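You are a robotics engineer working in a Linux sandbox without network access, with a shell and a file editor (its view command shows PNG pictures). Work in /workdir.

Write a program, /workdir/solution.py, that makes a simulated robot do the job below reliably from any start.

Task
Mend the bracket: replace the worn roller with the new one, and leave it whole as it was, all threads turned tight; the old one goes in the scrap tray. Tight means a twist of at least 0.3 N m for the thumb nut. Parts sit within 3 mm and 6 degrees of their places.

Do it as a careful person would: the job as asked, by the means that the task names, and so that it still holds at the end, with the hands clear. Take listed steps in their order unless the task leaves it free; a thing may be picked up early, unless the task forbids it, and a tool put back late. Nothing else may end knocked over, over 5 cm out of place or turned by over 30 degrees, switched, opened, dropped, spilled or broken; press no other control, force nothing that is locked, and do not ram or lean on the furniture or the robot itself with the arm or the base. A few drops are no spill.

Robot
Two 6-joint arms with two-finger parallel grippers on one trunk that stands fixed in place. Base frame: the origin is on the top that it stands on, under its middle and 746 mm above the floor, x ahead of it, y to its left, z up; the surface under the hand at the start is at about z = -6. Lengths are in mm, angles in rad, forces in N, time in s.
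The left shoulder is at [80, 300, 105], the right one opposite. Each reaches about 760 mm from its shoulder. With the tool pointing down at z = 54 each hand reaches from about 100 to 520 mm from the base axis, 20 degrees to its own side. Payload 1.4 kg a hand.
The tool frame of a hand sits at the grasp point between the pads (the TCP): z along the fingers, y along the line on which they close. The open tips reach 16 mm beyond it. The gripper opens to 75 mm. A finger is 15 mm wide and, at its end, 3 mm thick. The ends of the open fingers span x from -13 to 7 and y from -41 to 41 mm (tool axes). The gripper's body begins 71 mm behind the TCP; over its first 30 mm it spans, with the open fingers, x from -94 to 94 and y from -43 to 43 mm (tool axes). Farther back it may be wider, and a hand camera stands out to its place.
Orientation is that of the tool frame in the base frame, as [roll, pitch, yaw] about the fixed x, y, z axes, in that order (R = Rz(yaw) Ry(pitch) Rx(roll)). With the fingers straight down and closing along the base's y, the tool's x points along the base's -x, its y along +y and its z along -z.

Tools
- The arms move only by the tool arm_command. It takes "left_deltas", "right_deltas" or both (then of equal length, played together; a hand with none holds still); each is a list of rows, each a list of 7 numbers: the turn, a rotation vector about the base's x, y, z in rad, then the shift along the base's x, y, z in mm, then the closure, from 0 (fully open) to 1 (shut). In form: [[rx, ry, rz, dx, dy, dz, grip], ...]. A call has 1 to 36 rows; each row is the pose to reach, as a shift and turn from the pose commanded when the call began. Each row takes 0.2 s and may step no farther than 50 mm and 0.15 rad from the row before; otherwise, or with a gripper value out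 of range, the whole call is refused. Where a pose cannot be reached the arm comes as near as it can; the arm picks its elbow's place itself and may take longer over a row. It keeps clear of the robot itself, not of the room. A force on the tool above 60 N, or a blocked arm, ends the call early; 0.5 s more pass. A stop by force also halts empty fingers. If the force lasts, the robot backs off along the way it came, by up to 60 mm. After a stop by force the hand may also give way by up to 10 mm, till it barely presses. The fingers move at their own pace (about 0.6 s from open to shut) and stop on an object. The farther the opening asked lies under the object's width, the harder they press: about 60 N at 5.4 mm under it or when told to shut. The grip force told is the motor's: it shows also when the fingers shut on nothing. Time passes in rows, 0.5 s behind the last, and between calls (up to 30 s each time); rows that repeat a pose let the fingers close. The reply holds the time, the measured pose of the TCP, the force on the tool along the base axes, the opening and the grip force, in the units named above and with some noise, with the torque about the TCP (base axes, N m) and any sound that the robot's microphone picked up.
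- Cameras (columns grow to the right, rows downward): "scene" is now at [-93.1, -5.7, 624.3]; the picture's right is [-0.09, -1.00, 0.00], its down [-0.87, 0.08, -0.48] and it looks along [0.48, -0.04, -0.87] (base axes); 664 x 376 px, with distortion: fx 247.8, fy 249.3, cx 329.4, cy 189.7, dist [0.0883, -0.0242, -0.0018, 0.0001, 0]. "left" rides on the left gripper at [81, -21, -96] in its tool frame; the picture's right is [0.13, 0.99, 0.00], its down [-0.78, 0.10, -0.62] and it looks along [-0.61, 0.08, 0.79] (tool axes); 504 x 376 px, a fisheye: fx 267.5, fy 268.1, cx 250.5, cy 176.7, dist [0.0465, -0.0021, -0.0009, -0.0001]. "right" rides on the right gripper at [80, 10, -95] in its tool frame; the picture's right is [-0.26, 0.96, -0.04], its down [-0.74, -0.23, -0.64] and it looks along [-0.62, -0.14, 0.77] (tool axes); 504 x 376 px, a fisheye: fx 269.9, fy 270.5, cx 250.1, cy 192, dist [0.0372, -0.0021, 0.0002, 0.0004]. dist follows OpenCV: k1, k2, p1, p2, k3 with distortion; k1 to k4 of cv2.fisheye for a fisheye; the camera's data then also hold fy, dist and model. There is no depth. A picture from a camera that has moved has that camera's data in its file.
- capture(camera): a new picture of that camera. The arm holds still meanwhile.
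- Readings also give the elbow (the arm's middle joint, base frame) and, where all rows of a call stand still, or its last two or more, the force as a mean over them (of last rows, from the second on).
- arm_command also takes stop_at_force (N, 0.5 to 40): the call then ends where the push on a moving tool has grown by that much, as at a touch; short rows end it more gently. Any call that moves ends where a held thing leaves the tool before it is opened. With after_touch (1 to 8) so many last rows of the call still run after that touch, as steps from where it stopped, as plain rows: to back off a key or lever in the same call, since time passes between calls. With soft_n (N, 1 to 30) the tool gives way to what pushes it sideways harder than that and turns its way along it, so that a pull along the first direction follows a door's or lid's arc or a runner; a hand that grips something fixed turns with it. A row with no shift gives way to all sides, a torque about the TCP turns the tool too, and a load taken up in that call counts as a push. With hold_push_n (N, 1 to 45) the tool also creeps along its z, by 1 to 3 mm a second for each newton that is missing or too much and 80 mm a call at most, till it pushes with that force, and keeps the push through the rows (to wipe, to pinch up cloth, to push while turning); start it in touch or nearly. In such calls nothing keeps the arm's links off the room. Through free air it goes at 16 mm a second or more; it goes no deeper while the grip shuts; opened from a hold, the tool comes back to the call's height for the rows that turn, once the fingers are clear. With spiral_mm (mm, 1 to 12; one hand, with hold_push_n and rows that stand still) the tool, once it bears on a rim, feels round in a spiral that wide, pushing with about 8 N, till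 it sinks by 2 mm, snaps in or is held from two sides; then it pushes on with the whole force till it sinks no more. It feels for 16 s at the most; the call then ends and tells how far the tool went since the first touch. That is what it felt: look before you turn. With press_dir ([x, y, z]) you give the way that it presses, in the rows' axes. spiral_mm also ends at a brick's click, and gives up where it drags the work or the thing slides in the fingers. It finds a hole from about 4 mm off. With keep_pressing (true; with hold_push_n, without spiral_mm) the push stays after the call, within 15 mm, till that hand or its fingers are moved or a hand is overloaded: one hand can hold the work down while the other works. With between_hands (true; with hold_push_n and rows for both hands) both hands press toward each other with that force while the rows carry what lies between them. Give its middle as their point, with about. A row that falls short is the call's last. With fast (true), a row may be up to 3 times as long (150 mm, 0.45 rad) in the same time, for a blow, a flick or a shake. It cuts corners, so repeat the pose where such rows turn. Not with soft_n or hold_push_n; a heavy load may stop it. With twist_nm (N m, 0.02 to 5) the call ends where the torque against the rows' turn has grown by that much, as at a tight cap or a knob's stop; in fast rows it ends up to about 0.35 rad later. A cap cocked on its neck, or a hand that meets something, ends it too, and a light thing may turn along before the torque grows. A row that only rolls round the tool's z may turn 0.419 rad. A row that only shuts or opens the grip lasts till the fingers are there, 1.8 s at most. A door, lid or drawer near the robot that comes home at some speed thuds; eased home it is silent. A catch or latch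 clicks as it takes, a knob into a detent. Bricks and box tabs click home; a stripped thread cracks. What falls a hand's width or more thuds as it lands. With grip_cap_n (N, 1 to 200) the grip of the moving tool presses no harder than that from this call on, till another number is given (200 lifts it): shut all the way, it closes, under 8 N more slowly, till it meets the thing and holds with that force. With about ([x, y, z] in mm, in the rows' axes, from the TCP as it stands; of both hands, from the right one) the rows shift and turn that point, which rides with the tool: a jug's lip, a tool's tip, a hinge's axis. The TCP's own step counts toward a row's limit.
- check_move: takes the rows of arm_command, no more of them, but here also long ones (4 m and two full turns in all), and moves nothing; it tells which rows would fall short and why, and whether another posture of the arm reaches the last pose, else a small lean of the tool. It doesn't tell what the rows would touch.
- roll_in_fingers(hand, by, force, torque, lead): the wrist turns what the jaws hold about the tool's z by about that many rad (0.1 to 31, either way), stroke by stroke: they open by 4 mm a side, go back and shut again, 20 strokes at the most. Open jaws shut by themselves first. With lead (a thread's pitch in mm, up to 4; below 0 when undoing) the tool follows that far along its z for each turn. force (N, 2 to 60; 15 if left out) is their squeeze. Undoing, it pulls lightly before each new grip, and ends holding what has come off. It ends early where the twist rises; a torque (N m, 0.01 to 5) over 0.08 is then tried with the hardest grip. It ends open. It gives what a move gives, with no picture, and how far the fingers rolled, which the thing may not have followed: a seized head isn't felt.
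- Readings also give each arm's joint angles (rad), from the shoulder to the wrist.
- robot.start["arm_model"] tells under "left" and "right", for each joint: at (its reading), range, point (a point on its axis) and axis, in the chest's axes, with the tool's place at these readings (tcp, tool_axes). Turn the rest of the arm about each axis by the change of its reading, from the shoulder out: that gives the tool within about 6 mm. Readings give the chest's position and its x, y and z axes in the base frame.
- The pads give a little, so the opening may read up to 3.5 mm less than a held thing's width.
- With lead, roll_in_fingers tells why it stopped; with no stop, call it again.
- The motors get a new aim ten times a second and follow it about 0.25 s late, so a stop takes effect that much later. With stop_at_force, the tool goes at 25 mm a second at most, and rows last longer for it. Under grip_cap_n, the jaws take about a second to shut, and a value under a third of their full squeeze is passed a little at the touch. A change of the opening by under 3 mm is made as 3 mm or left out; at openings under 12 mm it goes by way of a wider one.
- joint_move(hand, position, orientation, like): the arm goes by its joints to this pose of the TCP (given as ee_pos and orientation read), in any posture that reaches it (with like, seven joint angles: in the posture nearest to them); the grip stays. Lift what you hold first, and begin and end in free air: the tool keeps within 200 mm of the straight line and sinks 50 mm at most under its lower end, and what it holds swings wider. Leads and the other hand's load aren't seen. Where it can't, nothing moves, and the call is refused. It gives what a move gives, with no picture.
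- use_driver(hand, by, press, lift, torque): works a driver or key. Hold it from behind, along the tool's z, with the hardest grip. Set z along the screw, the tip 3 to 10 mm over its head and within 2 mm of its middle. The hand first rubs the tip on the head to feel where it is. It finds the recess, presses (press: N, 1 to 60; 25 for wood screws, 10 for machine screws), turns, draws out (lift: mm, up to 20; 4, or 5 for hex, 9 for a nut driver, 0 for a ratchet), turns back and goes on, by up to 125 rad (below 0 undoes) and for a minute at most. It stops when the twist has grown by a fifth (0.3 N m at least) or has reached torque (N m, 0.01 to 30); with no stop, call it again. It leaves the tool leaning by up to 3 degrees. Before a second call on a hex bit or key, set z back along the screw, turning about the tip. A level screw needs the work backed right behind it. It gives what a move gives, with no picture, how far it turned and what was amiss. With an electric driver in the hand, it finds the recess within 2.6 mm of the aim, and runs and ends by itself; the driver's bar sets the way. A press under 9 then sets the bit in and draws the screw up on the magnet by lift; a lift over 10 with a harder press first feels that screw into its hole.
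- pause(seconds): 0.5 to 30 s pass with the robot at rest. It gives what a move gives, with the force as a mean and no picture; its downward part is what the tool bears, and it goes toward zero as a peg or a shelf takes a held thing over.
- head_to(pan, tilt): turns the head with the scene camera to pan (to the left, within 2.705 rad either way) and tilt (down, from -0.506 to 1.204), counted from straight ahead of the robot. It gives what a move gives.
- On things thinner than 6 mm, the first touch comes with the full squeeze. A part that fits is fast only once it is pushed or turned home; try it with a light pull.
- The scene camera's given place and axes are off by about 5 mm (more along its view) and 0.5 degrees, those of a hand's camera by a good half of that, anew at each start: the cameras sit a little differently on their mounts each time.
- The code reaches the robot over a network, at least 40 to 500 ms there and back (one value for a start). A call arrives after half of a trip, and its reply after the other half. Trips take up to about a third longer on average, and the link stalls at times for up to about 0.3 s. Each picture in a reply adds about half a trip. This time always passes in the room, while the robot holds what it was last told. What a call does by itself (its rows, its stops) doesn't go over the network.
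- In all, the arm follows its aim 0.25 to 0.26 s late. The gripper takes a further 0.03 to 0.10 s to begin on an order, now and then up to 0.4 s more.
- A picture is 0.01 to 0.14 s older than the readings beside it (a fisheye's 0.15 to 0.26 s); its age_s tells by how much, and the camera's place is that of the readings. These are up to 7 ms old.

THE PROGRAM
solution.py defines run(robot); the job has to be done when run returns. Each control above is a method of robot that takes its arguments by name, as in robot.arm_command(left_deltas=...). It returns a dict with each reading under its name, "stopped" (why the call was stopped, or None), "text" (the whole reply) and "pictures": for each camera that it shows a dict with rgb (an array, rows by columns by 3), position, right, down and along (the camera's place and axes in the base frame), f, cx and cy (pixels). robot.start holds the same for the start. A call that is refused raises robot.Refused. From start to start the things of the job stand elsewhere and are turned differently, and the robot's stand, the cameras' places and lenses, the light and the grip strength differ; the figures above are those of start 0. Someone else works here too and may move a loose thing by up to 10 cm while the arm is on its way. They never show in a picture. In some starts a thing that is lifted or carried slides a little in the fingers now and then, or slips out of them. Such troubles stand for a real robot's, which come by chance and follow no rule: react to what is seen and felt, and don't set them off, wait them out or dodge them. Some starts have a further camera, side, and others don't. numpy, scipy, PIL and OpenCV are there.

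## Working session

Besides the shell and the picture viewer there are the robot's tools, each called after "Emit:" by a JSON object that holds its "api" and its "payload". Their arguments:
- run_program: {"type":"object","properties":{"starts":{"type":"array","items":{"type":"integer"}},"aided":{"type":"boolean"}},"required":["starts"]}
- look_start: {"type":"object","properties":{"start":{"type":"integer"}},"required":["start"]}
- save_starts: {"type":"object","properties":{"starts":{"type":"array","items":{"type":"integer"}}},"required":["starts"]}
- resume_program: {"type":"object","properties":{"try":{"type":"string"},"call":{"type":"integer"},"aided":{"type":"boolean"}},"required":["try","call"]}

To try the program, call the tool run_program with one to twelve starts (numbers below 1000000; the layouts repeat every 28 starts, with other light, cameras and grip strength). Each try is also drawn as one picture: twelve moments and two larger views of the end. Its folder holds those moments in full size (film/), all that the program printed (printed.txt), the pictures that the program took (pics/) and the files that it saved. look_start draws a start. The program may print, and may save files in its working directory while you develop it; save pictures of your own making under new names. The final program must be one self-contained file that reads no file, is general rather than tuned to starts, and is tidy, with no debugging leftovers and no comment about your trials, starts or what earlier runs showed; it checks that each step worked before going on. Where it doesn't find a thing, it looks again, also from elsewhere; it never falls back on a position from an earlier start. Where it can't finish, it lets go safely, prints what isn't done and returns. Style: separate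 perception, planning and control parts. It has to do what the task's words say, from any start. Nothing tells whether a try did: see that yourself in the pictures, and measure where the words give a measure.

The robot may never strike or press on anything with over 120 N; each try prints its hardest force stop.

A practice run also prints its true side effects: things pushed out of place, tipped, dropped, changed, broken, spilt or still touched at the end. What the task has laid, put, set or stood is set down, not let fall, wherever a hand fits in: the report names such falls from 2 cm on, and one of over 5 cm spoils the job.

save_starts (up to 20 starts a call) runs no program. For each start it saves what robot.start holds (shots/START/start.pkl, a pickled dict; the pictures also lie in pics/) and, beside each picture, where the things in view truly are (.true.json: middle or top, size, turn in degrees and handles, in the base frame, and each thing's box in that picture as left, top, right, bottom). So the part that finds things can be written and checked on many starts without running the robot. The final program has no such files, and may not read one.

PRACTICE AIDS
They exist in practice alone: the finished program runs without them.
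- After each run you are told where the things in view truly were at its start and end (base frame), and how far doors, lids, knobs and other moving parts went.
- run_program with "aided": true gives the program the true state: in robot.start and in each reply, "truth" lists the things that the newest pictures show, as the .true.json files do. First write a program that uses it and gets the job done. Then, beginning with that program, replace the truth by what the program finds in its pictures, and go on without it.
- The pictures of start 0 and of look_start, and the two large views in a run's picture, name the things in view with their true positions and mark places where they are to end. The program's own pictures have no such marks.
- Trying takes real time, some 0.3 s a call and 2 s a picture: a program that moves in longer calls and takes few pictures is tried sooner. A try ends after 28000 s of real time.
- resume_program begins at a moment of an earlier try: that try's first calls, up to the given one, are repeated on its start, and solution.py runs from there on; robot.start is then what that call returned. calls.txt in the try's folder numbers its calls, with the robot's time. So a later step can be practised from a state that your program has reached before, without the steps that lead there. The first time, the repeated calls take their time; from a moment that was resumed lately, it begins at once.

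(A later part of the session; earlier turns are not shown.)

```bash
            other.travel(self.planner.rest(other), FULL_OPENING)

    def look_around(self):
        """Photos from the fixed cameras, then from each hand in turn, near and far."""
        yield from self.scene.fixed_photos()
        for radius, arm in itertools.product((215, 330), (self.worker, self.helper)):
            self.make_way(arm)
            for tool in self.planner.table_views(arm, radius):
                arm.travel(tool, None if arm.load else FULL_OPENING)
                yield self.scene.photo(arm)
            yield from self.scene.fixed_photos()

    def look_at_bracket(self, arm):
        photo = self.scene.look_at_bracket(arm)
        if not photo:
            raise Trouble("the bracket isn't where it was")
        return photo

    def hover(self, arm, aim, opening=None):
        """Goes to a pose that aim() gives by the bracket's place, till a look confirms that place."""
        for _ in range(4):
            arm.travel(aim(), opening)
            photo = self.look_at_bracket(arm)
            if norm(tips_of(aim()) - tips_of(arm.tool)) < 10:
                break
        return photo

    def look_at_post(self, part):
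        """Notes how high a part stands on its post, if it is there."""
        arm, scene = self.worker, self.scene
        self.make_way(arm)
        grasp, guess = self.planner.post_grasp(arm, part), part.rise or 0.0
        part.rise = None
        photo = self.hover(arm, lambda: arm.overhead(scene.seat(part) @ grasp), FULL_OPENING)
        rise = scene.height_over_seat(part, photo, guess)
        part.rise = None if rise is None else rise * (rise > 1.8)

    def search(self, part):
        """Finds a part whose place isn't known."""
        part.pose = None
        if not any(self.scene.spot(part, photo) for photo in self.look_around()):
            part.decoys.clear()
            raise Trouble(f"the {part.name} can't be found")

    def grip(self, arm, part, squeeze=None):
        """Shuts the fingers on a part and notes how it sits in them."""
        kind, size, pose = part.kind, self.scene.size, self.scene.pose(part)
        arm.shut(squeeze or kind.squeeze)
        if not -4.5 < arm.opening - kind.width * size < 2.5:
            arm.open(kind.width + 14)
            raise Trouble(f"the fingers missed the {part.name}")
        tool, point = arm.tool, kind.grip_point * size
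        heading = heading_of(tool)
        turn = 0.0 if kind.is_round or np.cos(heading - yaw_of(pose)) > 0 else np.pi
        part.grip = inv(hand_pose(point, turn, np.arcsin(tool[:3, 2] @ along(heading))))
        part.grip[:3, 3] += (apply(inv(tool) @ pose, point) - apply(part.grip, point)) * [1, 0, 1]
        part.grip_doubt = spread(1.0, 0.3, 0.5, 0.005, 0.008, 1e-4 if kind.is_round else 0.006)
        part.holder, part.pose, part.rise, arm.load = arm, None, None, part

    def release(self, part, pose=None, rise=None):
        arm = part.holder
        arm.unload()
        part.pose, part.rise = pose, rise
        arm.open(part.kind.width + 12)

    def pick_up(self, arm, part, leans, onward=None):
        """Picks up a loose part, following it if it has been moved. False if no such grasp reaches it."""
        scene, kind = self.scene, part.kind
        for _ in range(6):
            if part.pose is None:
                self.search(part)
            grasp = self.planner.table_grasp(arm, part, leans, onward)
            if grasp is None:
                return False
            self.make_way(arm)
            planned = part.pose
            arm.travel(raised(planned @ grasp, 70), FULL_OPENING)
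            if not scene.spot(part, scene.photo(arm)):
                part.decoys.append(planned[:3, 3])
                part.pose = None
            elif norm((part.pose - planned)[:3, 3]) < 8:
                planned = part.pose
                arm.move(raised(planned @ grasp, kind.solids[0].profile[-1, 1] - kind.grip_point[2] + 8), 15)
                arm.settle(2.0)
                if scene.spot(part, scene.photo(arm)) and norm((part.pose - planned)[:3, 3]) < 6:
                    arm.move(part.pose @ inv(planned) @ arm.goal, opening=kind.width + 14)
                    arm.move(part.pose @ grasp, 5)
                    arm.settle(1.0)
                    self.grip(arm, part)
                    arm.move(raised(arm.goal, 20), 7)
                    return True
        raise Trouble(f"the {part.name} isn't where it was seen")

    def set_down(self, part, pose):
        """Lowers a held part till it bears on what is under the pose, lets it go and sees that it stays."""
        arm, scene = part.holder, self.scene
        arm.move(raised(pose, 18) @ inv(part.grip), 18)
        scene.gauge(part, scene.photo(arm))
        arm.move(raised(pose, 7) @ inv(part.grip), 6)
        arm.settle(2.0)
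        for depth in (4, 7, 10):
            arm.move(raised(pose, -depth) @ inv(part.grip), 3)
            if scene.pose(part)[2, 3] > pose[2, 3] - depth + 1.5:
                break
        rest = scene.pose(part)
        arm.move(raised(arm.goal, 2))
        self.release(part, flat_pose(*rest[:2, 3], yaw_of(rest), rest[2, 3]))
        arm.move(raised(arm.goal, 45), 12)

    def lay_aside(self, part, taker=None):
        """Sets a held part down on a free place of the table."""
        arm, scene = part.holder, self.scene
        for _ in range(5):
            pose = self.planner.parking(arm, part, taker or arm, None if taker else self.helper)
            arm.travel(arm.overhead(pose @ inv(part.grip)))
            photo = scene.photo(arm)
            under = gap_to([(part.kind.solids, pose)], scene.size, GRID) < 8
            points = GRID[under][photo.unhidden(GRID[under], scene.bracket_model() + scene.loose_model(), scene.size, margin=7)]
            if (~at_cells(scene.chart_table(photo), points)).sum() < 12:
                self.set_down(part, pose)
                if not scene.spot(part, scene.photo(arm)):
                    part.pose = None
                    raise Trouble(f"the {part.name} didn't stay where it was put")
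                return
            scene.bare &= ~under
        raise Trouble(f"there is no free place for the {part.name}")

    def fetch(self, arm, part, onward):
        """Gets a loose part into an arm's fingers, by way of a nearer place on the table if need be."""
        other = self.helper if arm is self.worker else self.worker
        for _ in range(3):
            if part.holder is arm and self.planner.setting(arm, part.kind, inv(part.grip), onward)[1] < 0.15:
                return
            if part.holder:
                self.lay_aside(part, arm)
            if self.pick_up(arm, part, SMALL_LEANS, onward):
                return
            if not any(self.pick_up(hand, part, ALL_LEANS)
                       for hand in sorted((arm, other), key=lambda hand: norm(part.pose[:3, 3] - hand.foot))):
                break
            self.lay_aside(part, arm)
        raise Trouble(f"the {part.name} is out of reach")

    def reach_down_to(self, part, grasp):
        """Puts the worker's open fingers round a part that is on its post."""
        arm, scene = self.worker, self.scene
        self.hover(arm, lambda: scene.on_bracket(part.post, HOVER) @ grasp, part.kind.width + 14)
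        arm.move(scene.on_bracket(part.post, HOVER) @ grasp)
        arm.settle(2.5)
        arm.move(scene.pose(part) @ grasp, 8)
        arm.settle(1.0)

    def height_of(self, part):
        """The height of a held part's underside at its higher hole, in the bracket's nominal size."""
        holes = [(x * self.scene.size, 0, 0) for x in part.kind.holes]
        return apply(self.scene.pose(part), holes)[:, 2].max() / self.scene.size

    def wiggle(self, part, radius):
        """Circles with a held part, and swings a long one, so that it finds its way past an edge."""
        arm, centre = part.holder, part.holder.goal
        swing = 0.0 if part.kind.is_round else 1.4 * radius / np.ptp(part.kind.holes)
        arm.follow([pose_of(along(angle) * radius) @ turned(centre, UP * swing * np.sin(angle / 2), tips_of(centre))
                    for angle in np.arange(16) * np.pi / 4] + [centre])

    def draw_off(self, part):
        """Draws a held part straight up off its post, without lifting the bracket along."""
        arm, size = part.holder, self.scene.size
        for _ in range(16):
            height = self.height_of(part)
            if height > POST_TOP + 3:
                return
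            lag = (arm.goal @ part.grip)[2, 3] - height * size
            arm.move(raised(arm.goal, 15 - lag), 4)
            if self.height_of(part) < height + 4:
                self.wiggle(part, 2.0)
        raise Trouble(f"the {part.name} sticks on its post")

    def take_off(self, part):
        self.make_way(self.worker)
        self.reach_down_to(part, self.planner.post_grasp(self.worker, part))
        self.grip(self.worker, part)
        self.draw_off(part)

    def line_up(self, part):
        """Brings a held part just over its post."""
        arm, scene = part.holder, self.scene
        self.make_way(arm)
        over = scene.on_bracket(part.post, HOVER)
        spin = inv(over) @ self.planner.setting(arm, part.kind, inv(part.grip), over, 1.0)[0]

        def aim(height=HOVER):
            return scene.on_bracket(part.post, height) @ spin @ inv(part.grip)
        if not scene.gauge(part, self.hover(arm, lambda: aim(HOVER + 8))):
            self.lay_aside(part)
            raise Trouble(f"the {part.name} sits askew in the fingers")
        arm.move(aim(), 4)
        scene.gauge(part, self.look_at_bracket(arm))
        arm.move(aim(POST_TOP + 3), 2)
        arm.settle(0.5, np.ptp(part.kind.holes) / 2)

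    def slide_down(self, part, floor):
        """Slides a held part down its post to about the floor, working it past the edges on the way."""
        arm, size = part.holder, self.scene.size

        def lower_to(height, step):
            arm.move(raised(arm.goal, height * size - (arm.goal @ part.grip)[2, 3]), step)
        for edge in (POST_TOP, PIN_TOP if part.kind is IDLER else SHANK_TOP, floor + 4):
            if floor < edge < self.height_of(part) + 2:
                if self.height_of(part) > edge + 8:
                    lower_to(edge + 3, 5)
                lower_to(edge - 5.5, 2)
                for radius in (1.5, 2.5, 3.5, 4.5, None):
                    if self.height_of(part) < edge - 2:
                        break
                    if radius is None:
                        self.draw_off(part)
                        raise Trouble(f"the {part.name} caught on its post")
                    self.wiggle(part, radius)
        lower_to(floor - 3, 2)

    def hold_plate(self, part):
        """Presses the plate down with the helper's fingertips. Returns a grasp on the part that stays free."""
        helper, scene = self.helper, self.scene
        self.make_way(helper)
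        for grasp, tool in self.planner.holds(self.worker, helper, part)[:40:10]:
            local = inv(scene.calibration.bracket) @ tool

            def press(height):
                return raised(scene.calibration.bracket @ local, height)
            self.hover(helper, lambda: press(CARRY), FULL_OPENING)
            helper.move(press(CARRY), opening=PRESS_OPENING)
            helper.move(press(25), 15)
            self.look_at_bracket(helper)
            helper.move(press(8), 6)
            helper.settle(2.0)
            helper.move(press(-3), 3)
            if self.worker.may_go(*(raised(scene.seat(part), rise) @ grasp for rise in (75, 35, 0))):
                touch = helper.aim
                helper.play([touch + helper.lead_for(-UP * force) for force in np.linspace(0, HOLDING_FORCE, 9)])
                return grasp
        raise Trouble("the plate can't be held down")

    def ease_off(self, arm):
        """Takes a push or a pull away by degrees."""
        arm.play(np.linspace(arm.aim, arm.reach(arm.goal), 7)[1:])

    def pull_off_ring(self, ring):
        """Pulls the ring off its tight seat while the helper holds the plate down."""
        arm = self.worker
        grasp = self.hold_plate(ring)
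        try:
            self.reach_down_to(ring, grasp)
            self.grip(arm, ring)
            unloaded, height = arm.aim, self.height_of(ring)
            for force in np.arange(3, 32, 2):
                arm.play([unloaded + arm.lead_for(UP * (force - less)) for less in (1, 0)])
                if self.height_of(ring) > height + 5:
                    break
            arm.goal = raised(arm.goal, (self.height_of(ring) - height) * self.scene.size)
            self.draw_off(ring)
        finally:
            self.ease_off(self.helper)

    def press_on_ring(self, ring):
        """Pushes the ring home on its tight seat."""
        arm, unloaded = ring.holder, ring.holder.aim
        for force in np.arange(3, 46, 3):
            arm.play([unloaded + arm.lead_for(-UP * (force - less)) for less in (1.5, 0)], grip_cap_n=60)
            if "click" in arm.text:
                break
        self.ease_off(arm)

    def turn_nut(self, nut, angle, step=0.13, lift=0.0, **options):
        """Turns the worker's hand about a nut's post, following the thread if it holds the nut."""
        arm, axis = self.worker, self.scene.seat(nut)[:3, 3]
        climb = THREAD_PITCH * self.scene.size / (2 * np.pi) if arm.load else 0.0
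        tools = [raised(turned(arm.goal, UP * a, axis), climb * a) for a in np.linspace(0, angle, int(abs(angle) / step) + 2)]
        return arm.follow(tools[1:] + [raised(tools[-1], lift)], **options)

    def regrip_nut(self, nut, rise, heading, lean, squeeze):
        """Lets a nut go, turns the hand back to a heading and grips it anew."""
        arm, scene = self.worker, self.scene
        self.release(nut, rise=rise)
        facing = bearing(scene.seat(nut)[:3, 3] - arm.foot)
        self.turn_nut(nut, wrap(heading - facing) - wrap(heading_of(arm.goal) - facing), 0.28, fast=True)
        self.look_at_bracket(arm)
        arm.move(scene.pose(nut) @ self.planner.grasp_of(NUT, heading - yaw_of(scene.pose(nut)), lean))
        arm.settle(1.5)
        self.grip(arm, nut, squeeze)

    def unscrew(self, nut):
        """Undoes a nut stroke by stroke till it follows a light pull."""
        arm, scene = self.worker, self.scene
        self.make_way(arm)
        lean, sweep = self.planner.strokes(arm, nut)
        start, rise = bearing(scene.seat(nut)[:3, 3] - arm.foot) - sweep, nut.rise
        self.reach_down_to(nut, self.planner.grasp_of(NUT, start - yaw_of(scene.seat(nut)), lean))
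        self.grip(arm, nut, 55)
        for stroke in range(int(25 / sweep)):
            height = self.height_of(nut)
            self.turn_nut(nut, 2 * sweep, 0.13 if stroke else 0.06, lift=7.5)
            if self.height_of(nut) > height + 3.3:
                return self.draw_off(nut)
            arm.move(raised(arm.goal, -7.5))
            rise = min(rise + THREAD_PITCH * scene.size * sweep / np.pi, THREAD_LENGTH)
            self.regrip_nut(nut, rise, start, lean, NUT.squeeze)
        self.release(nut, rise=rise)
        raise Trouble("a thumb nut doesn't come off")

    def screw_on(self, nut):
        """Runs a held nut down its thread, slowly near the end, and tightens it."""
        arm, scene = self.worker, self.scene
        lean, sweep = self.planner.strokes(arm, nut)
        facing = bearing(scene.seat(nut)[:3, 3] - arm.foot)
        climb = THREAD_PITCH * scene.size / (2 * np.pi)
        rise, drag = min(self.height_of(nut) - SEATS[NUT], THREAD_LENGTH) * scene.size, [0.05]
        for _ in range(int(25 / sweep)):
            angle = -sweep - wrap(heading_of(arm.goal) - facing)
            rise = max(rise + climb * angle, 0.01)
            if self.turn_nut(nut, angle, 0.13 if rise > 1.2 else 0.045, twist_nm=0.15):
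                self.regrip_nut(nut, rise, facing + sweep / 2, lean, 60)
                if self.tighten(nut, np.median(drag)):
                    return
            drag.append(arm.torque[2])
            self.regrip_nut(nut, rise, facing + sweep, lean, NUT.squeeze)
        self.release(nut, rise=rise)
        raise Trouble("a thumb nut doesn't get tight")

    def tighten(self, nut, drag):
        """Twists a held nut till it resists with the wanted torque beyond the wrist's own drag."""
        arm = self.worker
        for _ in range(30):
            self.turn_nut(nut, -0.025)
            if arm.torque[2] - drag > NUT_TORQUE:
                self.turn_nut(nut, NUT_TORQUE / arm.STIFFNESS[-1], 0.04)
                return True
        return False


# ======================================================================================
# Control: the job
# ======================================================================================

HOLDING_FORCE = 16.0
NUT_TORQUE = 0.42
ATTEMPTS = 4


class Job(Handler):
    """The steps of the repair. Each can be begun again from whatever state a mishap has left."""

    def get_bearings(self):
        scene = self.scene
        start_photos = list(scene.fixed_photos(scene.robot.start["pictures"]))
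        if not any(map(scene.find_bracket, itertools.chain(start_photos, self.look_around()))):
            raise Trouble("the bracket can't be found")
        self.worker, self.helper = self.planner.worker_and_helper()
        self.make_way(self.worker)
        photos = []
        for tool in self.planner.bracket_views(self.worker):
            self.worker.travel(tool, FULL_OPENING)
            photos += filter(None, [scene.look_at_bracket(self.worker, (0.01, 15, 50))])
        if len(photos) < 3:
            raise Trouble("the hand camera doesn't show the bracket")
        self.post = scene.name_rollers(photos)
        photos += start_photos + list(itertools.islice(self.look_around(), 4 + len(scene.fixed_cameras)))
        for photo in photos:
            scene.chart_table(photo)
        scene.tray = next((tray for tray in map(find_tray, photos[::-1]) if tray is not None), None)
        roller = scene.parts[ROLLER, self.post]
        if not any(scene.spot(roller, photo) for photo in photos[::-1]):
            self.search(roller)

    def track_down(self, part):
        """Finds a part that has got lost: it may be on its post."""
        if self.scene.pose(part) is None:
            self.look_at_post(part)
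        if self.scene.pose(part) is None:
            self.search(part)

    def remove(self, part, taker=None):
        self.track_down(part)
        if part.rise is not None:
            {NUT: self.unscrew, RING: self.pull_off_ring}.get(part.kind, self.take_off)(part)
        elif not part.holder:
            self.fetch(self.worker, part, self.scene.on_bracket(part.post, HOVER))
        self.lay_aside(part, taker)

    def install(self, part):
        arm, scene = self.worker, self.scene
        self.track_down(part)
        if part.rise is None:
            self.fetch(arm, part, scene.on_bracket(part.post, HOVER))
            self.line_up(part)
        else:
            self.reach_down_to(part, self.planner.post_grasp(arm, part))
            self.grip(arm, part)
        self.slide_down(part, SEATS[part.kind] + {NUT: THREAD_LENGTH, RING: RING_LENGTH}.get(part.kind, 0))
        if part.kind is RING:
            self.press_on_ring(part)
        if part.kind is NUT:
            self.screw_on(part)
        self.release(part, rise=0.0)
        self.look_at_post(part)
        if not part.seated:
            raise Trouble(f"the {part.name} isn't on its seat")

    def locate_tray(self):
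        self.scene.tray = next((tray for tray in map(find_tray, self.look_around()) if tray is not None), None)
        if self.scene.tray is None:
            raise Trouble("the scrap tray can't be found")

    def scrap(self, part):
        scene = self.scene
        if scene.tray is None:
            self.locate_tray()
        arm = min(self.arms, key=lambda arm: norm(scene.tray[:3, 3] - arm.foot))
        self.track_down(part)
        if part.rise is not None:
            self.take_off(part)
        self.fetch(arm, part, raised(scene.tray, TRAY_FLOOR))
        for _ in range(3):
            pose = self.planner.setting(arm, part.kind, inv(part.grip), raised(scene.tray, TRAY_FLOOR))[0]
            arm.travel(arm.overhead(pose @ inv(part.grip)))
            if scene.spot_tray(scene.photo(arm)) and norm((scene.tray - pose)[:2, 3]) < 25:
                pose[:2, 3] = scene.tray[:2, 3]
                arm.move(arm.overhead(pose @ inv(part.grip)))
                return self.set_down(part, pose)
            arm.travel(self.planner.rest(arm))
            self.locate_tray()
        raise Trouble("the scrap tray isn't where it was seen")

    def withdraw(self):
        for arm in self.arms:
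            self.make_way(arm)

    def steps(self):
        """What is to be done after a first look: pairs of words and an action."""
        parts = self.scene.parts
        stack = [parts[kind, post] for kind in (NUT, BUSH) for post in (-POST_X, POST_X)]
        stack += [parts[IDLER, 0], parts[BRACE, 0], parts[SPACER, self.post], parts[RING, self.post]]
        steps = [(f"take off the {part.name}", functools.partial(self.remove, part)) for part in stack]
        steps += [("put the worn roller in the scrap tray", functools.partial(self.scrap, parts[WORN_ROLLER, self.post]))]
        steps += [(f"fit the {part.name}", functools.partial(self.install, part))
                  for part in [parts[ROLLER, self.post]] + stack[::-1]]
        return steps + [("take the hands clear", self.withdraw)]

    def attempt(self, words, action):
        for _ in range(ATTEMPTS):
            try:
                action()
                return True
            except (Trouble, self.scene.robot.Refused) as trouble:
                print(f"While trying to {words}: {trouble}")
        return False

    def give_up(self, undone):
        print("Not done:", "; ".join(undone))
        for arm in self.arms:
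            self.attempt("lay down what is held", lambda: arm.load and self.lay_aside(arm.load))
        self.attempt("take the hands clear", self.withdraw)


def run(robot):
    job = Job(robot)
    if not job.attempt("find the things", job.get_bearings):
        return job.give_up(["the whole repair"])
    steps = job.steps()
    for number, (words, action) in enumerate(steps):
        if not job.attempt(words, action):
            return job.give_up([words for words, _ in steps[number:]])
    print("The roller is replaced and both thumb nuts are tight.")
E
python - <<'E'
s=open('/workdir/src/a_geometry.py').read().replace("import itertools","import functools\nimport itertools"); open('/workdir/src/a_geometry.py','w').write(s)
s=open('/workdir/src/c_parts.py').read()
s=s.replace("grip_x=0.0):","grip_x=0.0, holes=(0.0,)):").replace("self.solids, self.colour, self.squeeze = solids, colour, squeeze","self.solids, self.colour, self.squeeze, self.holes = solids, colour, squeeze, holes")
s=s.replace("DARK, 3.5, 50)","DARK, 3.5, 50, holes=(-POST_X, POST_X))").replace("50, -70.0)","50, -70.0, (-POST_X, PIN_X))")
s=s.replace("PLATE_TOP, SHANK_TOP, POST_TOP = 15.45, 67.2, 109.0","PLATE_TOP, SHANK_TOP, PIN_TOP, POST_TOP = 15.45, 67.2, 86.3, 109.0\nRING_LENGTH = 5.0")
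s=s.replace("TRAY = [Solid(drum(10, 0, TRAY_HEIGHT), None, core=(58, 50), gap=20)]","TRAY = [Solid(drum(12, 0, TRAY_HEIGHT), None, core=(56, 46), gap=20)]")
open('/workdir/src/c_parts.py','w').write(s)
s=open('/workdir/src/d_photo.py').read()
s=s.replace("size, owners=None):","size, owners=None, margin=0.8):").replace("solid.hides(eye, local[asked])","solid.hides(eye, local[asked], margin)")
open('/workdir/src/d_photo.py','w').write(s)
s=open('/workdir/src/b_shapes.py').read().replace("points, margin=0.8)","points, margin)"); open('/workdir/src/b_shapes.py','w').write(s)
s=open('/workdir/src/g_scene.py').read()
s=s.replace("    def gauge(",'''    def spot_tray(self, photo):
        tray = find_tray(photo)
        self.tray = self.tray if tray is None else tray
        return tray is not None

    def gauge(''')
open('/workdir/src/g_scene.py','w').write(s)
E
cat > tools/rec.py <<'E'


# ---- development only: records every call, traces, checkpoints
import pickle as _pickle, time as _time, traceback as _tb, sys as _sys
class _Rec:
    def __init__(s,robot): s._r=robot; s.start=robot.start; s.Refused=robot.Refused; s.log=[]; s.truth=robot.start.get('truth'); s.n=0; s.views=[]; s.t=0
    def __getattr__(s,name):
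        def call(**kw):
            t=_time.time(); s.n+=1; r=getattr(s._r,name)(**kw); q=dict(r); s.truth=r.get('truth',s.truth); s.t=r.get('time',s.t)
            q['pictures']={k:{**p,'rgb':cv2.imencode('.png',p['rgb'])[1]} for k,p in r.get('pictures',{}).items()}
            for p in r.get('pictures',{}).values(): p['n']=s.n
            s.log.append((name,kw,q,_time.time()-t,s.n))
            ex=[l[:230] for l in r['text'].split('\n') if not l.startswith(('left_','right_','time','chest','head','taken','stops so far','every row is in')) and 'joints allow' not in l]
            if ex: print('   #',s.n,name,ex)
            return r
        return call
_G=globals(); _J=[None]; _R=[None]
class _P(_pickle.Pickler):
    def persistent_id(s,o):
        if isinstance(o,_Rec): return 'robot'
        if isinstance(o,(Kind,type)):
            for k,v in _G.items():
                if v is o and (isinstance(o,Kind) or o.__module__==Kind.__module__): return k
class _U(_pickle.Unpickler):
    def persistent_load(s,k): return _R[0] if k=='robot' else _G[k]
def _st(a):
    sc=_J[0].scene; B=inv(sc.calibration.bracket); T=B@a.tool; e=six_of(inv(a.goal@TO_TIPS)@a.tool@TO_TIPS)*[1,1,1,1e3,1e3,1e3]
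    t=f"{a.side[0]} tips {(tips_of(T)/sc.size).round(1)} err {e.round(1)} F {a.force} Tz {a.torque[2]} o {a.opening}"
    if a.load: P=B@sc.pose(a.load); t+=f" part {(apply(P,[(x*sc.size,0,0) for x in a.load.kind.holes])/sc.size).round(1).ravel()}"
    return t
def _trace(cls,name,after):
    f=getattr(cls,name)
    def g(*a,**k):
        r=f(*a,**k); t=after(r,*a,**k)
        if t: print(f' {_R[0].n} {name}',t)
        return r
    setattr(cls,name,g)
def _caller():
    f=_sys._getframe(); out=[]
    while f and len(out)<3:
        if f.f_code.co_name not in('g','<lambda>','_caller','follow','<genexpr>'): out.append(f.f_code.co_name)
        f=f.f_back
    return '<'.join(out)
_pi=Photo.__init__
def _init(s,picture,camera): _pi(s,picture,camera); s.n=picture.get('n',0)
Photo.__init__=_init
def _m(m,ph,model,size,doubt,others=(),good=1):
    mo=model[0][1]@nudge(m.offset)@inv(model[0][1])
    _R[0].views.append(dict(n=ph.n,tag=_caller(),camera=ph.camera,pose=mo@model[0][1],size=size,pts=ph.edges([(q,mo@p) for q,p in model],size,others)[0],blocked=np.packbits(ph.blocked)))
    return f"[{_caller()}] n={m.count} q={m.quality:.2f} {(m.offset*[1,1,1,57,57,57]).round(1)}"
_trace(Photo,'match',_m)
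_trace(Arm,'play',lambda r,a,*x,**k:f'[{_caller()}] '+_st(a))
_trace(Scene,'gauge',lambda r,s,part,ph:f'{r} '+_st(part.holder))
_trace(Scene,'spot',lambda r,s,part,ph,**k:f'{part.name} {r} '+(str(part.pose[:3,3].round(1)) if r else ''))
_at=Job.attempt; _K=[-1]
def _attempt(s,words,action):
    _J[0]=s; R=_R[0]
    if _K[0]<RESUME[1] if RESUME else False: _K[0]+=1; return True
    if STOP is not None and _K[0]>=STOP: raise SystemExit
    print(f'== step {_K[0]} {words} call {R.n} t {R.t} size {s.scene.size:.4f} bracket',s.scene.calibration.state[-3:]*[1,1,57.3]); _P(open(f'state{_K[0]}.pkl','wb')).dump((R.n,R.start,s.__dict__)); _K[0]+=1
    return _at(s,words,action)
Job.attempt=_attempt
_ji=Job.__init__
def _jinit(s,robot):
    if not RESUME: return _ji(s,robot)
    robot.n,robot.start,d=_U(open(f'/workdir/runs/{RESUME[0]}/state{RESUME[1]}.pkl','rb')).load(); _ji(s,robot); s.__dict__.update(d)
Job.__init__=_jinit
_run=run
def run(robot):
    np.set_printoptions(precision=2,suppress=True,linewidth=250)
    R=_R[0]=_Rec(robot); t=_time.time(); out=_sys.stdout; _sys.stdout=open('trace.txt','w',buffering=1)
    try: _run(R)
    except SystemExit: pass
    except Exception: print('CRASH',_tb.format_exc().replace('\n','\nCRASH '))
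    finally:
        _sys.stdout=out; L=open('trace.txt').read().split('\n')
        print('\n'.join(l[:200] for l in L if l and not l.startswith((' ','==')))[-900:]); print([l[:60] for l in L if l.startswith('==')][-1:])
        _pickle.dump((R.start,R.log),open('log.pkl','wb')); _pickle.dump(R.views,open('views.pkl','wb')); print('real',round(_time.time()-t),'cpu',round(_time.process_time()))
E
cat > tools/build.sh <<'E'
#!/bin/bash
# build.sh [run step [stop]] [extra files via EXTRA]
cd /workdir
{ cat src/*.py; echo; if [ -n "$1" -a "$1" != "-" ]; then echo "RESUME=('$1',$2)"; else echo RESUME=None; fi; echo "STOP=${3:-None}"; cat $EXTRA tools/rec.py; } > solution.py
python -m py_compile solution.py && { [ -n "$1" -a "$1" != "-" ] && grep "== step $2 " runs/$1/trace.txt; true; }
E
chmod +x tools/build.sh; tools/build.sh; df -h /workdir | tail -1; du -sh runs
```

```text
/dev/vda        252G  2.3G   79G   3% /
439M	runs
```

Emit:
{"api": "run_program", "payload": {"starts": [19,0], "aided": true}}

```text
start 19: the program ran to its end; ended at 539 s after 318 calls; force stops 0; side effects: none; picture: runs/009_start19/film.png
truly, at the start (base frame, mm): bracket plate middle [320.0, -123.0, 48.0], turned -80.0 degrees; new roller middle [404.0, -357.0, 8.0], turned -69.0 degrees; roller middle [336.0, -211.0, 31.0], turned -80.0 degrees; nylon spacer middle [304.0, -34.0, 56.0], turned -80.0 degrees; axle brace middle [320.0, -123.0, 71.0], turned -80.0 degrees; idler arm middle [311.0, -74.0, 88.0], turned -80.0 degrees; damping bush middle [336.0, -211.0, 83.0], turned -80.0 degrees; retaining ring middle [304.0, -34.0, 46.0], turned -80.0 degrees; retaining ring middle [336.0, -211.0, 46.0], turned -80.0 degrees; thumb nut middle [304.0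, -34.0, 97.0], turned -80.0 degrees; thumb nut middle [336.0, -211.0, 97.0], turned -80.0 degrees; worn roller middle [304.0, -34.0, 31.0], turned -80.0 degrees; scrap top [483.0, 239.0, 1.0], turned -99.0 degrees; scrap tray middle [483.0, 239.0, 10.0], turned -99.0 degrees; leaflet middle [662.0, -284.0, 126.0], turned -84.0 degrees
truly, at the end (base frame, mm): bracket plate middle [319.0, -123.0, 48.0], turned -79.0 degrees; new roller middle [404.0, -357.0, 8.0], turned -69.0 degrees; roller middle [336.0, -211.0, 31.0], turned -79.0 degrees; nylon spacer middle [248.0, -275.0, 2.0], turned -89.0 degrees; nylon spacer middle [336.0, -211.0, 56.0], turned -79.0 degrees; axle brace middle [197.0, -432.0, 5.0], turned 110.0 degrees; idler arm middle [321.0, -420.0, 13.0], turned -129.0 degrees; damping bush middle [295.0, -372.0, 1.0], turned 138.0 degrees; damping bush middle [235.0, -372.0, 1.0], turned -146.0 degrees; retaining ring middle [302.0, -35.0, 46.0], turned -79.0 degrees; retaining ring middle [336.0, -211.0, 46.0], turned -79.0 degrees; thumb nut middle [305.0, -323.0, 6.0], turned -25.0 degrees; thumb nut middle [247.0, -324.0, 6.0], turned 17.0 degrees; worn roller middle [302.0, -35.0, 31.0], turned -79.0 degrees; scrap top [483.0, 239.0, 1.0], turned -99.0 degrees; scrap tray middle [483.0, 239.0, 10.0], turned -99.0 degrees
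While trying to take off the retaining ring: the plate can't be held down
While trying to take off the retaining ring: the plate can't be held down
While trying to take off the retaining ring: the plate can't be held down
While trying to take off the retaining ring: the plate can't be held down
Not done: take off the retaining ring; put the worn roller in the scrap tray; fit the new roller; fit the retaining ring; fit the spacer; fit the axle brace; fit the idler arm; fit the bush; fit the b
['== step 10 take the hands clear call 318 t 539.2 size 0.9419']
real 737 cpu 21

start 0: the program ran to its end; ended at 668 s after 326 calls; force stops 0; side effects: none; picture: runs/009_start0/film.png
truly, at the start (base frame, mm): bracket plate middle [299.0, -125.0, 46.0], turned -73.0 degrees; new roller middle [335.0, -348.0, 5.0], turned 165.0 degrees; roller middle [325.0, -212.0, 28.0], turned -73.0 degrees; axle brace middle [299.0, -125.0, 68.0], turned -73.0 degrees; idler arm middle [285.0, -78.0, 85.0], turned -73.0 degrees; damping bush middle [273.0, -39.0, 81.0], turned -73.0 degrees; damping bush middle [325.0, -212.0, 81.0], turned -73.0 degrees; retaining ring middle [273.0, -39.0, 44.0], turned -73.0 degrees; retaining ring middle [325.0, -212.0, 44.0], turned -73.0 degrees; thumb nut middle [273.0, -39.0, 95.0], turned 109.0 degrees; thumb nut middle [325.0, -212.0, 95.0], turned -145.0 degrees; worn roller middle [273.0, -39.0, 28.0], turned -73.0 degrees; scrap top [465.0, 181.0, -2.0], turned -81.0 degrees; scrap tray middle [465.0, 181.0, 7.0], turned -81.0 degrees; leaflet middle [590.0, -337.0, 127.0], turned -95.0 degrees
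truly, at the end (base frame, mm): bracket plate middle [299.0, -126.0, 46.0], turned -73.0 degrees; new roller middle [335.0, -348.0, 5.0], turned 165.0 degrees; roller middle [325.0, -212.0, 28.0], turned -73.0 degrees; nylon spacer middle [144.0, -474.0, -1.0], turned 159.0 degrees; nylon spacer middle [326.0, -212.0, 53.0], turned -73.0 degrees; axle brace middle [290.0, -484.0, 2.0], turned -176.0 degrees; idler arm middle [205.0, -399.0, 10.0], turned 130.0 degrees; damping bush middle [277.0, -401.0, -2.0], turned -149.0 degrees; damping bush middle [324.0, -424.0, -2.0], turned -116.0 degrees; retaining ring middle [272.0, -40.0, 44.0], turned -73.0 degrees; retaining ring middle [325.0, -212.0, 44.0], turned -73.0 degrees; thumb nut middle [264.0, -315.0, 3.0], turned -13.0 degrees; thumb nut middle [240.0, -364.0, 3.0], turned 100.0 degrees; worn roller middle [272.0, -40.0, 28.0], turned -73.0 degrees; scrap top [465.0, 181.0, -2.0], turned -81.0 degrees; scrap tray middle [465.0, 181.0, 7.0], turned -81.0 degrees
While trying to take off the retaining ring: the plate can't be held down
While trying to take off the retaining ring: the plate can't be held down
While trying to take off the retaining ring: the plate can't be held down
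While trying to take off the retaining ring: the plate can't be held down
Not done: take off the retaining ring; put the worn roller in the scrap tray; fit the new roller; fit the retaining ring; fit the spacer; fit the axle brace; fit the idler arm; fit the bush; fit the b
['== step 10 take the hands clear call 326 t 668.2 size 0.9456']
real 832 cpu 25
```

```bash
cd /workdir; ls; wc -l src/*.py tools/*; ls runs; tail -60 runs/009_start19/trace.txt
```

```text
__pycache__
pics
runs
shots
solution.py
src
start0
tools
view
    94 src/a_geometry.py
   101 src/b_shapes.py
    46 src/c_parts.py
   265 src/d_photo.py
   156 src/e_calib.py
    82 src/f_overhead.py
   183 src/g_scene.py
   203 src/h_plan.py
   186 src/m_arm.py
   490 src/n_job.py
     5 tools/build.sh
    32 tools/cam.py
    13 tools/dev.py
    28 tools/exp1.py
    78 tools/exp2.py
    31 tools/exp3.py
    30 tools/exp_base.py
    25 tools/expx.py
    82 tools/fingerfit.py
    43 tools/geo1.py
    38 tools/geo2.py
    46 tools/geo3.py
    41 tools/kin.py
    13 tools/kinerr.py
    28 tools/kinerr2.py
   110 tools/model.py
    78 tools/rec.py
    15 tools/sheet.py
    19 tools/t_calib.py
    17 tools/t_find.py
    22 tools/t_hand.py
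    20 tools/t_lag.py
    21 tools/t_reach.py
    14 tools/t_stiff.py
     6 tools/truth.py
     8 tools/vs.py
    20 tools/zoom.py
  2689 total
003_start0
004_start0
004_start12
004_start25
004_start4
006_start19
007_start19
008_start19
009_start0
009_start19
== step 5 take off the axle brace call 267 t 466.8 size 0.9419 bracket [ 322.84 -119.34  -78.86]
 268 play [move<travel<hover] r tips [296.2 -44.6 136.5] err [ 0.1  0.8  1.5 -1.7 -0.4 -1. ] F [-0.2 -0.3  0.6] Tz 0.01 o 37.7
 269 play [travel<hover<reach_down_to] r tips [  0.3  -1.  122. ] err [ 0.3  0.9 -2.3  5.7  0.1  1.3] F [-0.1 -0.1  0. ] Tz 0.01 o 43.7
 270 match [_m<look_at_bracket<look_at_bracket] n=278 q=0.85 [-0.1 -0.1 -0.5 -0.1 -0.1 -0. ]
 271 play [move<reach_down_to<take_off] r tips [  0.8  -1.3 122.2] err [ 0.8  1.2 -2.4  3.9 -0.1  0.8] F [ 0.6  0.8 -0.2] Tz -0.02 o 43.7
 272 play [move<reach_down_to<take_off] r tips [-1.   0.4 76.2] err [-0.9 -0.4 -2.5  3.7 -0.1 -0.2] F [0.9 1.6 1.9] Tz 0.01 o 43.7
 273 play [settle<reach_down_to<take_off] r tips [-0.3 -0.9 72.8] err [-0.3  0.9  0.8 -0.1  1.9 -1.9] F [0.8 0.3 0.6] Tz 0.03 o 43.7
 274 play [settle<reach_down_to<take_off] r tips [ 0.2 -0.8 72.7] err [0.2 0.8 0.9 0.9 1.9 0. ] F [-0.3 -0.4  0. ] Tz -0.01 o 43.7
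 275 play [shut<grip<take_off] r tips [ 0.7 -0.9 72.5] err [0.7 0.9 1.  0.9 1.9 1. ] F [-1.   0.4  0.3] Tz 0.01 o 27.8
 276 play [move<draw_off<take_off] r tips [ 0.8 -1.1 83.5] err [ 0.8  1.1  4.6 -5.   5.9  1.4] F [-1.  -1.2 -1.7] Tz 0.04 o 27.8 part [-94.9  -1.   79.7  95.1  -1.3  80.5]
 277 play [move<draw_off<take_off] r tips [ 1.7 -0.9 93.5] err [ 1.6  0.8  6.  -7.8  6.9  2.6] F [ 0.5  0.3 -1.5] Tz 0.01 o 27.8 part [-94.   -0.7  89.6  96.   -1.1  90.5]
 278 play [move<draw_off<take_off] r tips [  1.5  -0.5 103.4] err [ 1.4  0.5  6.2 -9.7  7.   1.7] F [-0.1 -0.1 -2. ] Tz -0.01 o 27.8 part [-94.2  -0.4  99.4  95.8  -0.7 100.4]
 279 play [move<draw_off<take_off] r tips [  1.3  -0.6 113.5] err [ 1.2  0.6  5.9 -9.8  7.   1.7] F [ 0.3 -0.1 -2.1] Tz 0.0 o 27.8 part [-94.4  -0.5 109.6  95.6  -0.8 110.6]
 280 play [move<draw_off<take_off] r tips [  1.5  -0.5 123.3] err [ 1.5  0.5  6.2 -7.8  5.9  2.5] F [-0.1  0.1 -2. ] Tz -0.02 o 27.8 part [-94.2  -0.3 119.5  95.8  -0.8 120.3]
 282 play [travel<lay_aside<remove] r tips [ 296.9 -186.8  139.2] err [-2.1 -0.2  2.1  3.  -0.5 -2.9] F [-0.4  0.2 -1.5] Tz 0.03 o 27.8 part [ 391.5 -171.5  135.8  203.9 -201.9  135.7]
 284 play [move<set_down<lay_aside] r tips [ 296.  -187.    21.5] err [-1.2 -0.2  1.   2.8 -3.  -3.8] F [ 0.3  0.7 -0.4] Tz 0.03 o 27.8 part [ 390.5 -171.5   18.4  203.  -202.1   17.8]
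 285 match [_m<gauge<set_down] n=74 q=0.88 [ 0.2  0.   0.2  0.1 -0.2 -0.1]
 285 gauge True r tips [ 295.9 -186.9   21.8] err [-1.  -0.2  0.7  2.2 -2.8 -2. ] F [ 0.3  0.7 -0.4] Tz 0.03 o 27.8 part [ 390.2 -171.8   18.5  202.6 -201.9   18.4]
 286 play [move<set_down<lay_aside] r tips [ 295.1 -187.6    9.3] err [-0.1 -0.7  1.4  3.3  1.4 -1. ] F [ 0.6  0.  -1.5] Tz 0.02 o 27.8 part [ 389.5 -172.5    5.8  201.9 -202.6    6. ]
 287 play [move<set_down<lay_aside] r tips [ 296.8 -187.6    2.5] err [-1.6 -0.9 -3.2  1.3 -2.5  3. ] F [-0.6  0.4  4.1] Tz 0.05 o 27.8 part [ 391.2 -172.8   -0.6  203.5 -202.2   -1. ]
 288 play [move<set_down<lay_aside] r tips [ 296.2 -187.4    2.7] err [-1.1 -0.7 -1.4  3.3 -0.6  1. ] F [-0.8 -0.4  1.8] Tz 0.01 o 27.8 part [ 390.6 -172.5   -0.6  203.  -202.2   -0.7]
 289 play [open<release<set_down] r tips [ 295.5 -187.9    1.3] err [-0.4 -1.  -0.1  3.2 -0.6  1. ] F [ 0.5 -0.7  1. ] Tz -0.02 o 41.8
 290 play [move<set_down<lay_aside] r tips [ 293.8 -189.1   46.3] err [ 1.3 -1.9  2.5  5.3  2.7  3. ] F [ 0.1  0.8 -1.5] Tz -0.01 o 41.8
 291 match [_m<fit<spot] n=105 q=0.90 [ 2.5  0.1  1.2 -0.   0.   0.2]
 291 spot axle brace True [ 202.8 -425.5    0.4]
== step 6 take off the spacer call 291 t 499.2 size 0.9417 bracket [ 323.09 -119.08  -78.91]
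 292 play [move<travel<hover] r tips [ 295.2 -186.8  137.1] err [-0.3  0.1  0.9  3.4 -1.6  1.1] F [ 0.   0.6 -0.7] Tz 0.01 o 41.8
 293 play [travel<hover<reach_down_to] r tips [-94.   -0.2 124.3] err [ 0.5 -0.6 -2.2 -3.4 -4.1  1.6] F [0.7 0.3 0.2] Tz 0.04 o 35.8
 294 match [_m<look_at_bracket<look_at_bracket] n=477 q=0.88 [-0.5 -0.6 -0.2 -0.  -0.   0.2]
 295 play [move<reach_down_to<take_off] r tips [-94.1  -0.7 121.9] err [ 1.1 -0.3  0.1  0.5  0.7 -1.3] F [-1.7 -1.6 -0.9] Tz 0.01 o 35.8
 296 play [move<reach_down_to<take_off] r tips [-94.9   0.6  64. ] err [-0.5 -0.4 -0.3 -0.5 -6.   0.6] F [1.5 1.  1.1] Tz 0.0 o 35.8
 297 play [shut<grip<take_off] r tips [-94.   -0.7  62.2] err [ 1.1 -0.3  1.2 -0.3 -0.1  1.7] F [-0.9  0.   0. ] Tz 0.03 o 19.7
 298 play [move<draw_off<take_off] r tips [-94.   -1.6  74. ] err [ 2.   0.2  3.7  0.6  6.8 -0.3] F [ 0.5  0.  -0.2] Tz 0.01 o 19.7 part [-94.7  -0.7  68.3]
 299 play [move<draw_off<take_off] r tips [-94.5   0.3  87. ] err [ 0.3 -0.5  2.7 -0.3  2.9  1.7] F [-0.4 -0.4  0.2] Tz 0.03 o 19.7 part [-95.1   1.1  81.3]
 300 play [move<draw_off<take_off] r tips [-94.1  -0.6 100.1] err [ 1.2 -0.3  2.6 -0.4  4.8 -0.3] F [-0.2  0.4 -1.1] Tz -0.02 o 19.7 part [-94.8   0.3  94.3]
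 301 play [move<draw_off<take_off] r tips [-94.5  -0.1 114.4] err [ 0.5 -0.3  1.4 -0.4 -0.2 -0.3] F [-0.4 -0.4  0.9] Tz 0.01 o 19.7 part [-95.2   0.7 108.7]
 302 play [move<draw_off<take_off] r tips [-94.8  -0.4 129.3] err [ 0.5  0.1  0.9  0.5 -2.2 -1.4] F [-1.5 -1.  -1.2] Tz -0.04 o 19.7 part [-95.4   0.5 123.6]
 304 play [travel<lay_aside<remove] r tips [202.8  -0.9 141.7] err [-0.3 -0.8  2.   1.   0.9 -2.8] F [-1.2  0.  -0.3] Tz 0.01 o 19.7 part [203.5  -0.1 136. ]
 307 play [travel<lay_aside<remove] r tips [ 145.4 -104.6  142.5] err [-0.  -2.4  1.2  4.5 -3.3  6.9] F [ 0.6 -0.4 -0.6] Tz -0.03 o 19.7 part [ 144.9 -103.6  136.8]
 309 play [move<set_down<lay_aside] r tips [ 143.5 -104.    25.7] err [-1.5 -1.1 -0.7  2.9 -5.3  0.9] F [ 0.4 -0.3  0.6] Tz 0.01 o 19.7 part [ 143.1 -102.9   20. ]
 310 match [_m<gauge<set_down] n=22 q=0.82 [-0.9  0.2  1.5 -0.  -1.8  0. ]
 310 gauge True r tips [ 143.4 -104.    25.7] err [-1.5 -1.  -0.7  3.4 -5.2  0.7] F [ 0.4 -0.3  0.6] Tz 0.01 o 19.7 part [ 143.  -103.5   20.7]
 311 play [move<set_down<lay_aside] r tips [ 143.5 -104.9   13.6] err [-0.3 -0.6 -1.1  2.4 -4.9  1. ] F [0.1 0.1 0.1] Tz -0.02 o 19.7 part [ 143.2 -104.4    8.6]
 312 play [move<set_down<lay_aside] r tips [ 143.2 -104.7    4.9] err [-0.8 -0.4 -3.9  2.3 -4.9  1. ] F [-0.7  0.3  5.2] Tz 0.0 o 19.7 part [ 142.8 -104.1   -0.1]
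 313 play [move<set_down<lay_aside] r tips [ 143.3 -104.7    5. ] err [-0.6 -0.5 -2.   2.4 -4.9  3. ] F [ 0.7 -0.8  3. ] Tz -0.05 o 19.7 part [ 142.9 -104.1    0.1]
 314 play [open<release<set_down] r tips [ 143.4 -105.1    4. ] err [-0.1 -0.4 -1.   2.5 -4.9  3. ] F [0.1 0.  0.6] Tz 0.02 o 33.6
 315 play [move<set_down<lay_aside] r tips [ 144.2 -108.2   46.6] err [ 3.1  0.2  3.6 -0.3  0.1  3.1] F [-0.1  0.  -0.3] Tz -0.02 o 33.6
 316 match [_m<fit<spot] n=42 q=0.88 [-0.8  0.  -0.1 -0.   0.  -0. ]
 316 spot spacer True [ 252.1 -270.5   -0.2]
== step 7 take off the retaining ring call 316 t 534.6 size 0.9419 bracket [ 322.61 -118.9   -78.73]
 317 play [move<travel<make_way] r tips [ 144.  -107.2  135.6] err [ 2.1 -0.   2.1 -0.4  2.2  1.2] F [-0.3 -0.5 -0.3] Tz 0.02 o 33.6
 318 play [travel<make_way<hold_plate] r tips [180.5 -77.1 178.6] err [  0.4   0.2   1.8  -1.4 -77.8  -4.9] F [-0.4 -0.9 -1.1] Tz 0.01 o 74.9
While trying to take off the retaining ring: the plate can't be held down
While trying to take off the retaining ring: the plate can't be held down
While trying to take off the retaining ring: the plate can't be held down
While trying to take off the retaining ring: the plate can't be held down
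Not done: take off the retaining ring; put the worn roller in the scrap tray; fit the new roller; fit the retaining ring; fit the spacer; fit the axle brace; fit the idler arm; fit the bush; fit the bush; fit the thumb nut; fit the thumb nut; take the hands clear
== step 8 lay down what is held call 318 t 539.2 size 0.9419 bracket [ 322.61 -118.9   -78.73]
== step 9 lay down what is held call 318 t 539.2 size 0.9419 bracket [ 322.61 -118.9   -78.73]
== step 10 take the hands clear call 318 t 539.2 size 0.9419 bracket [ 322.61 -118.9   -78.73]
```

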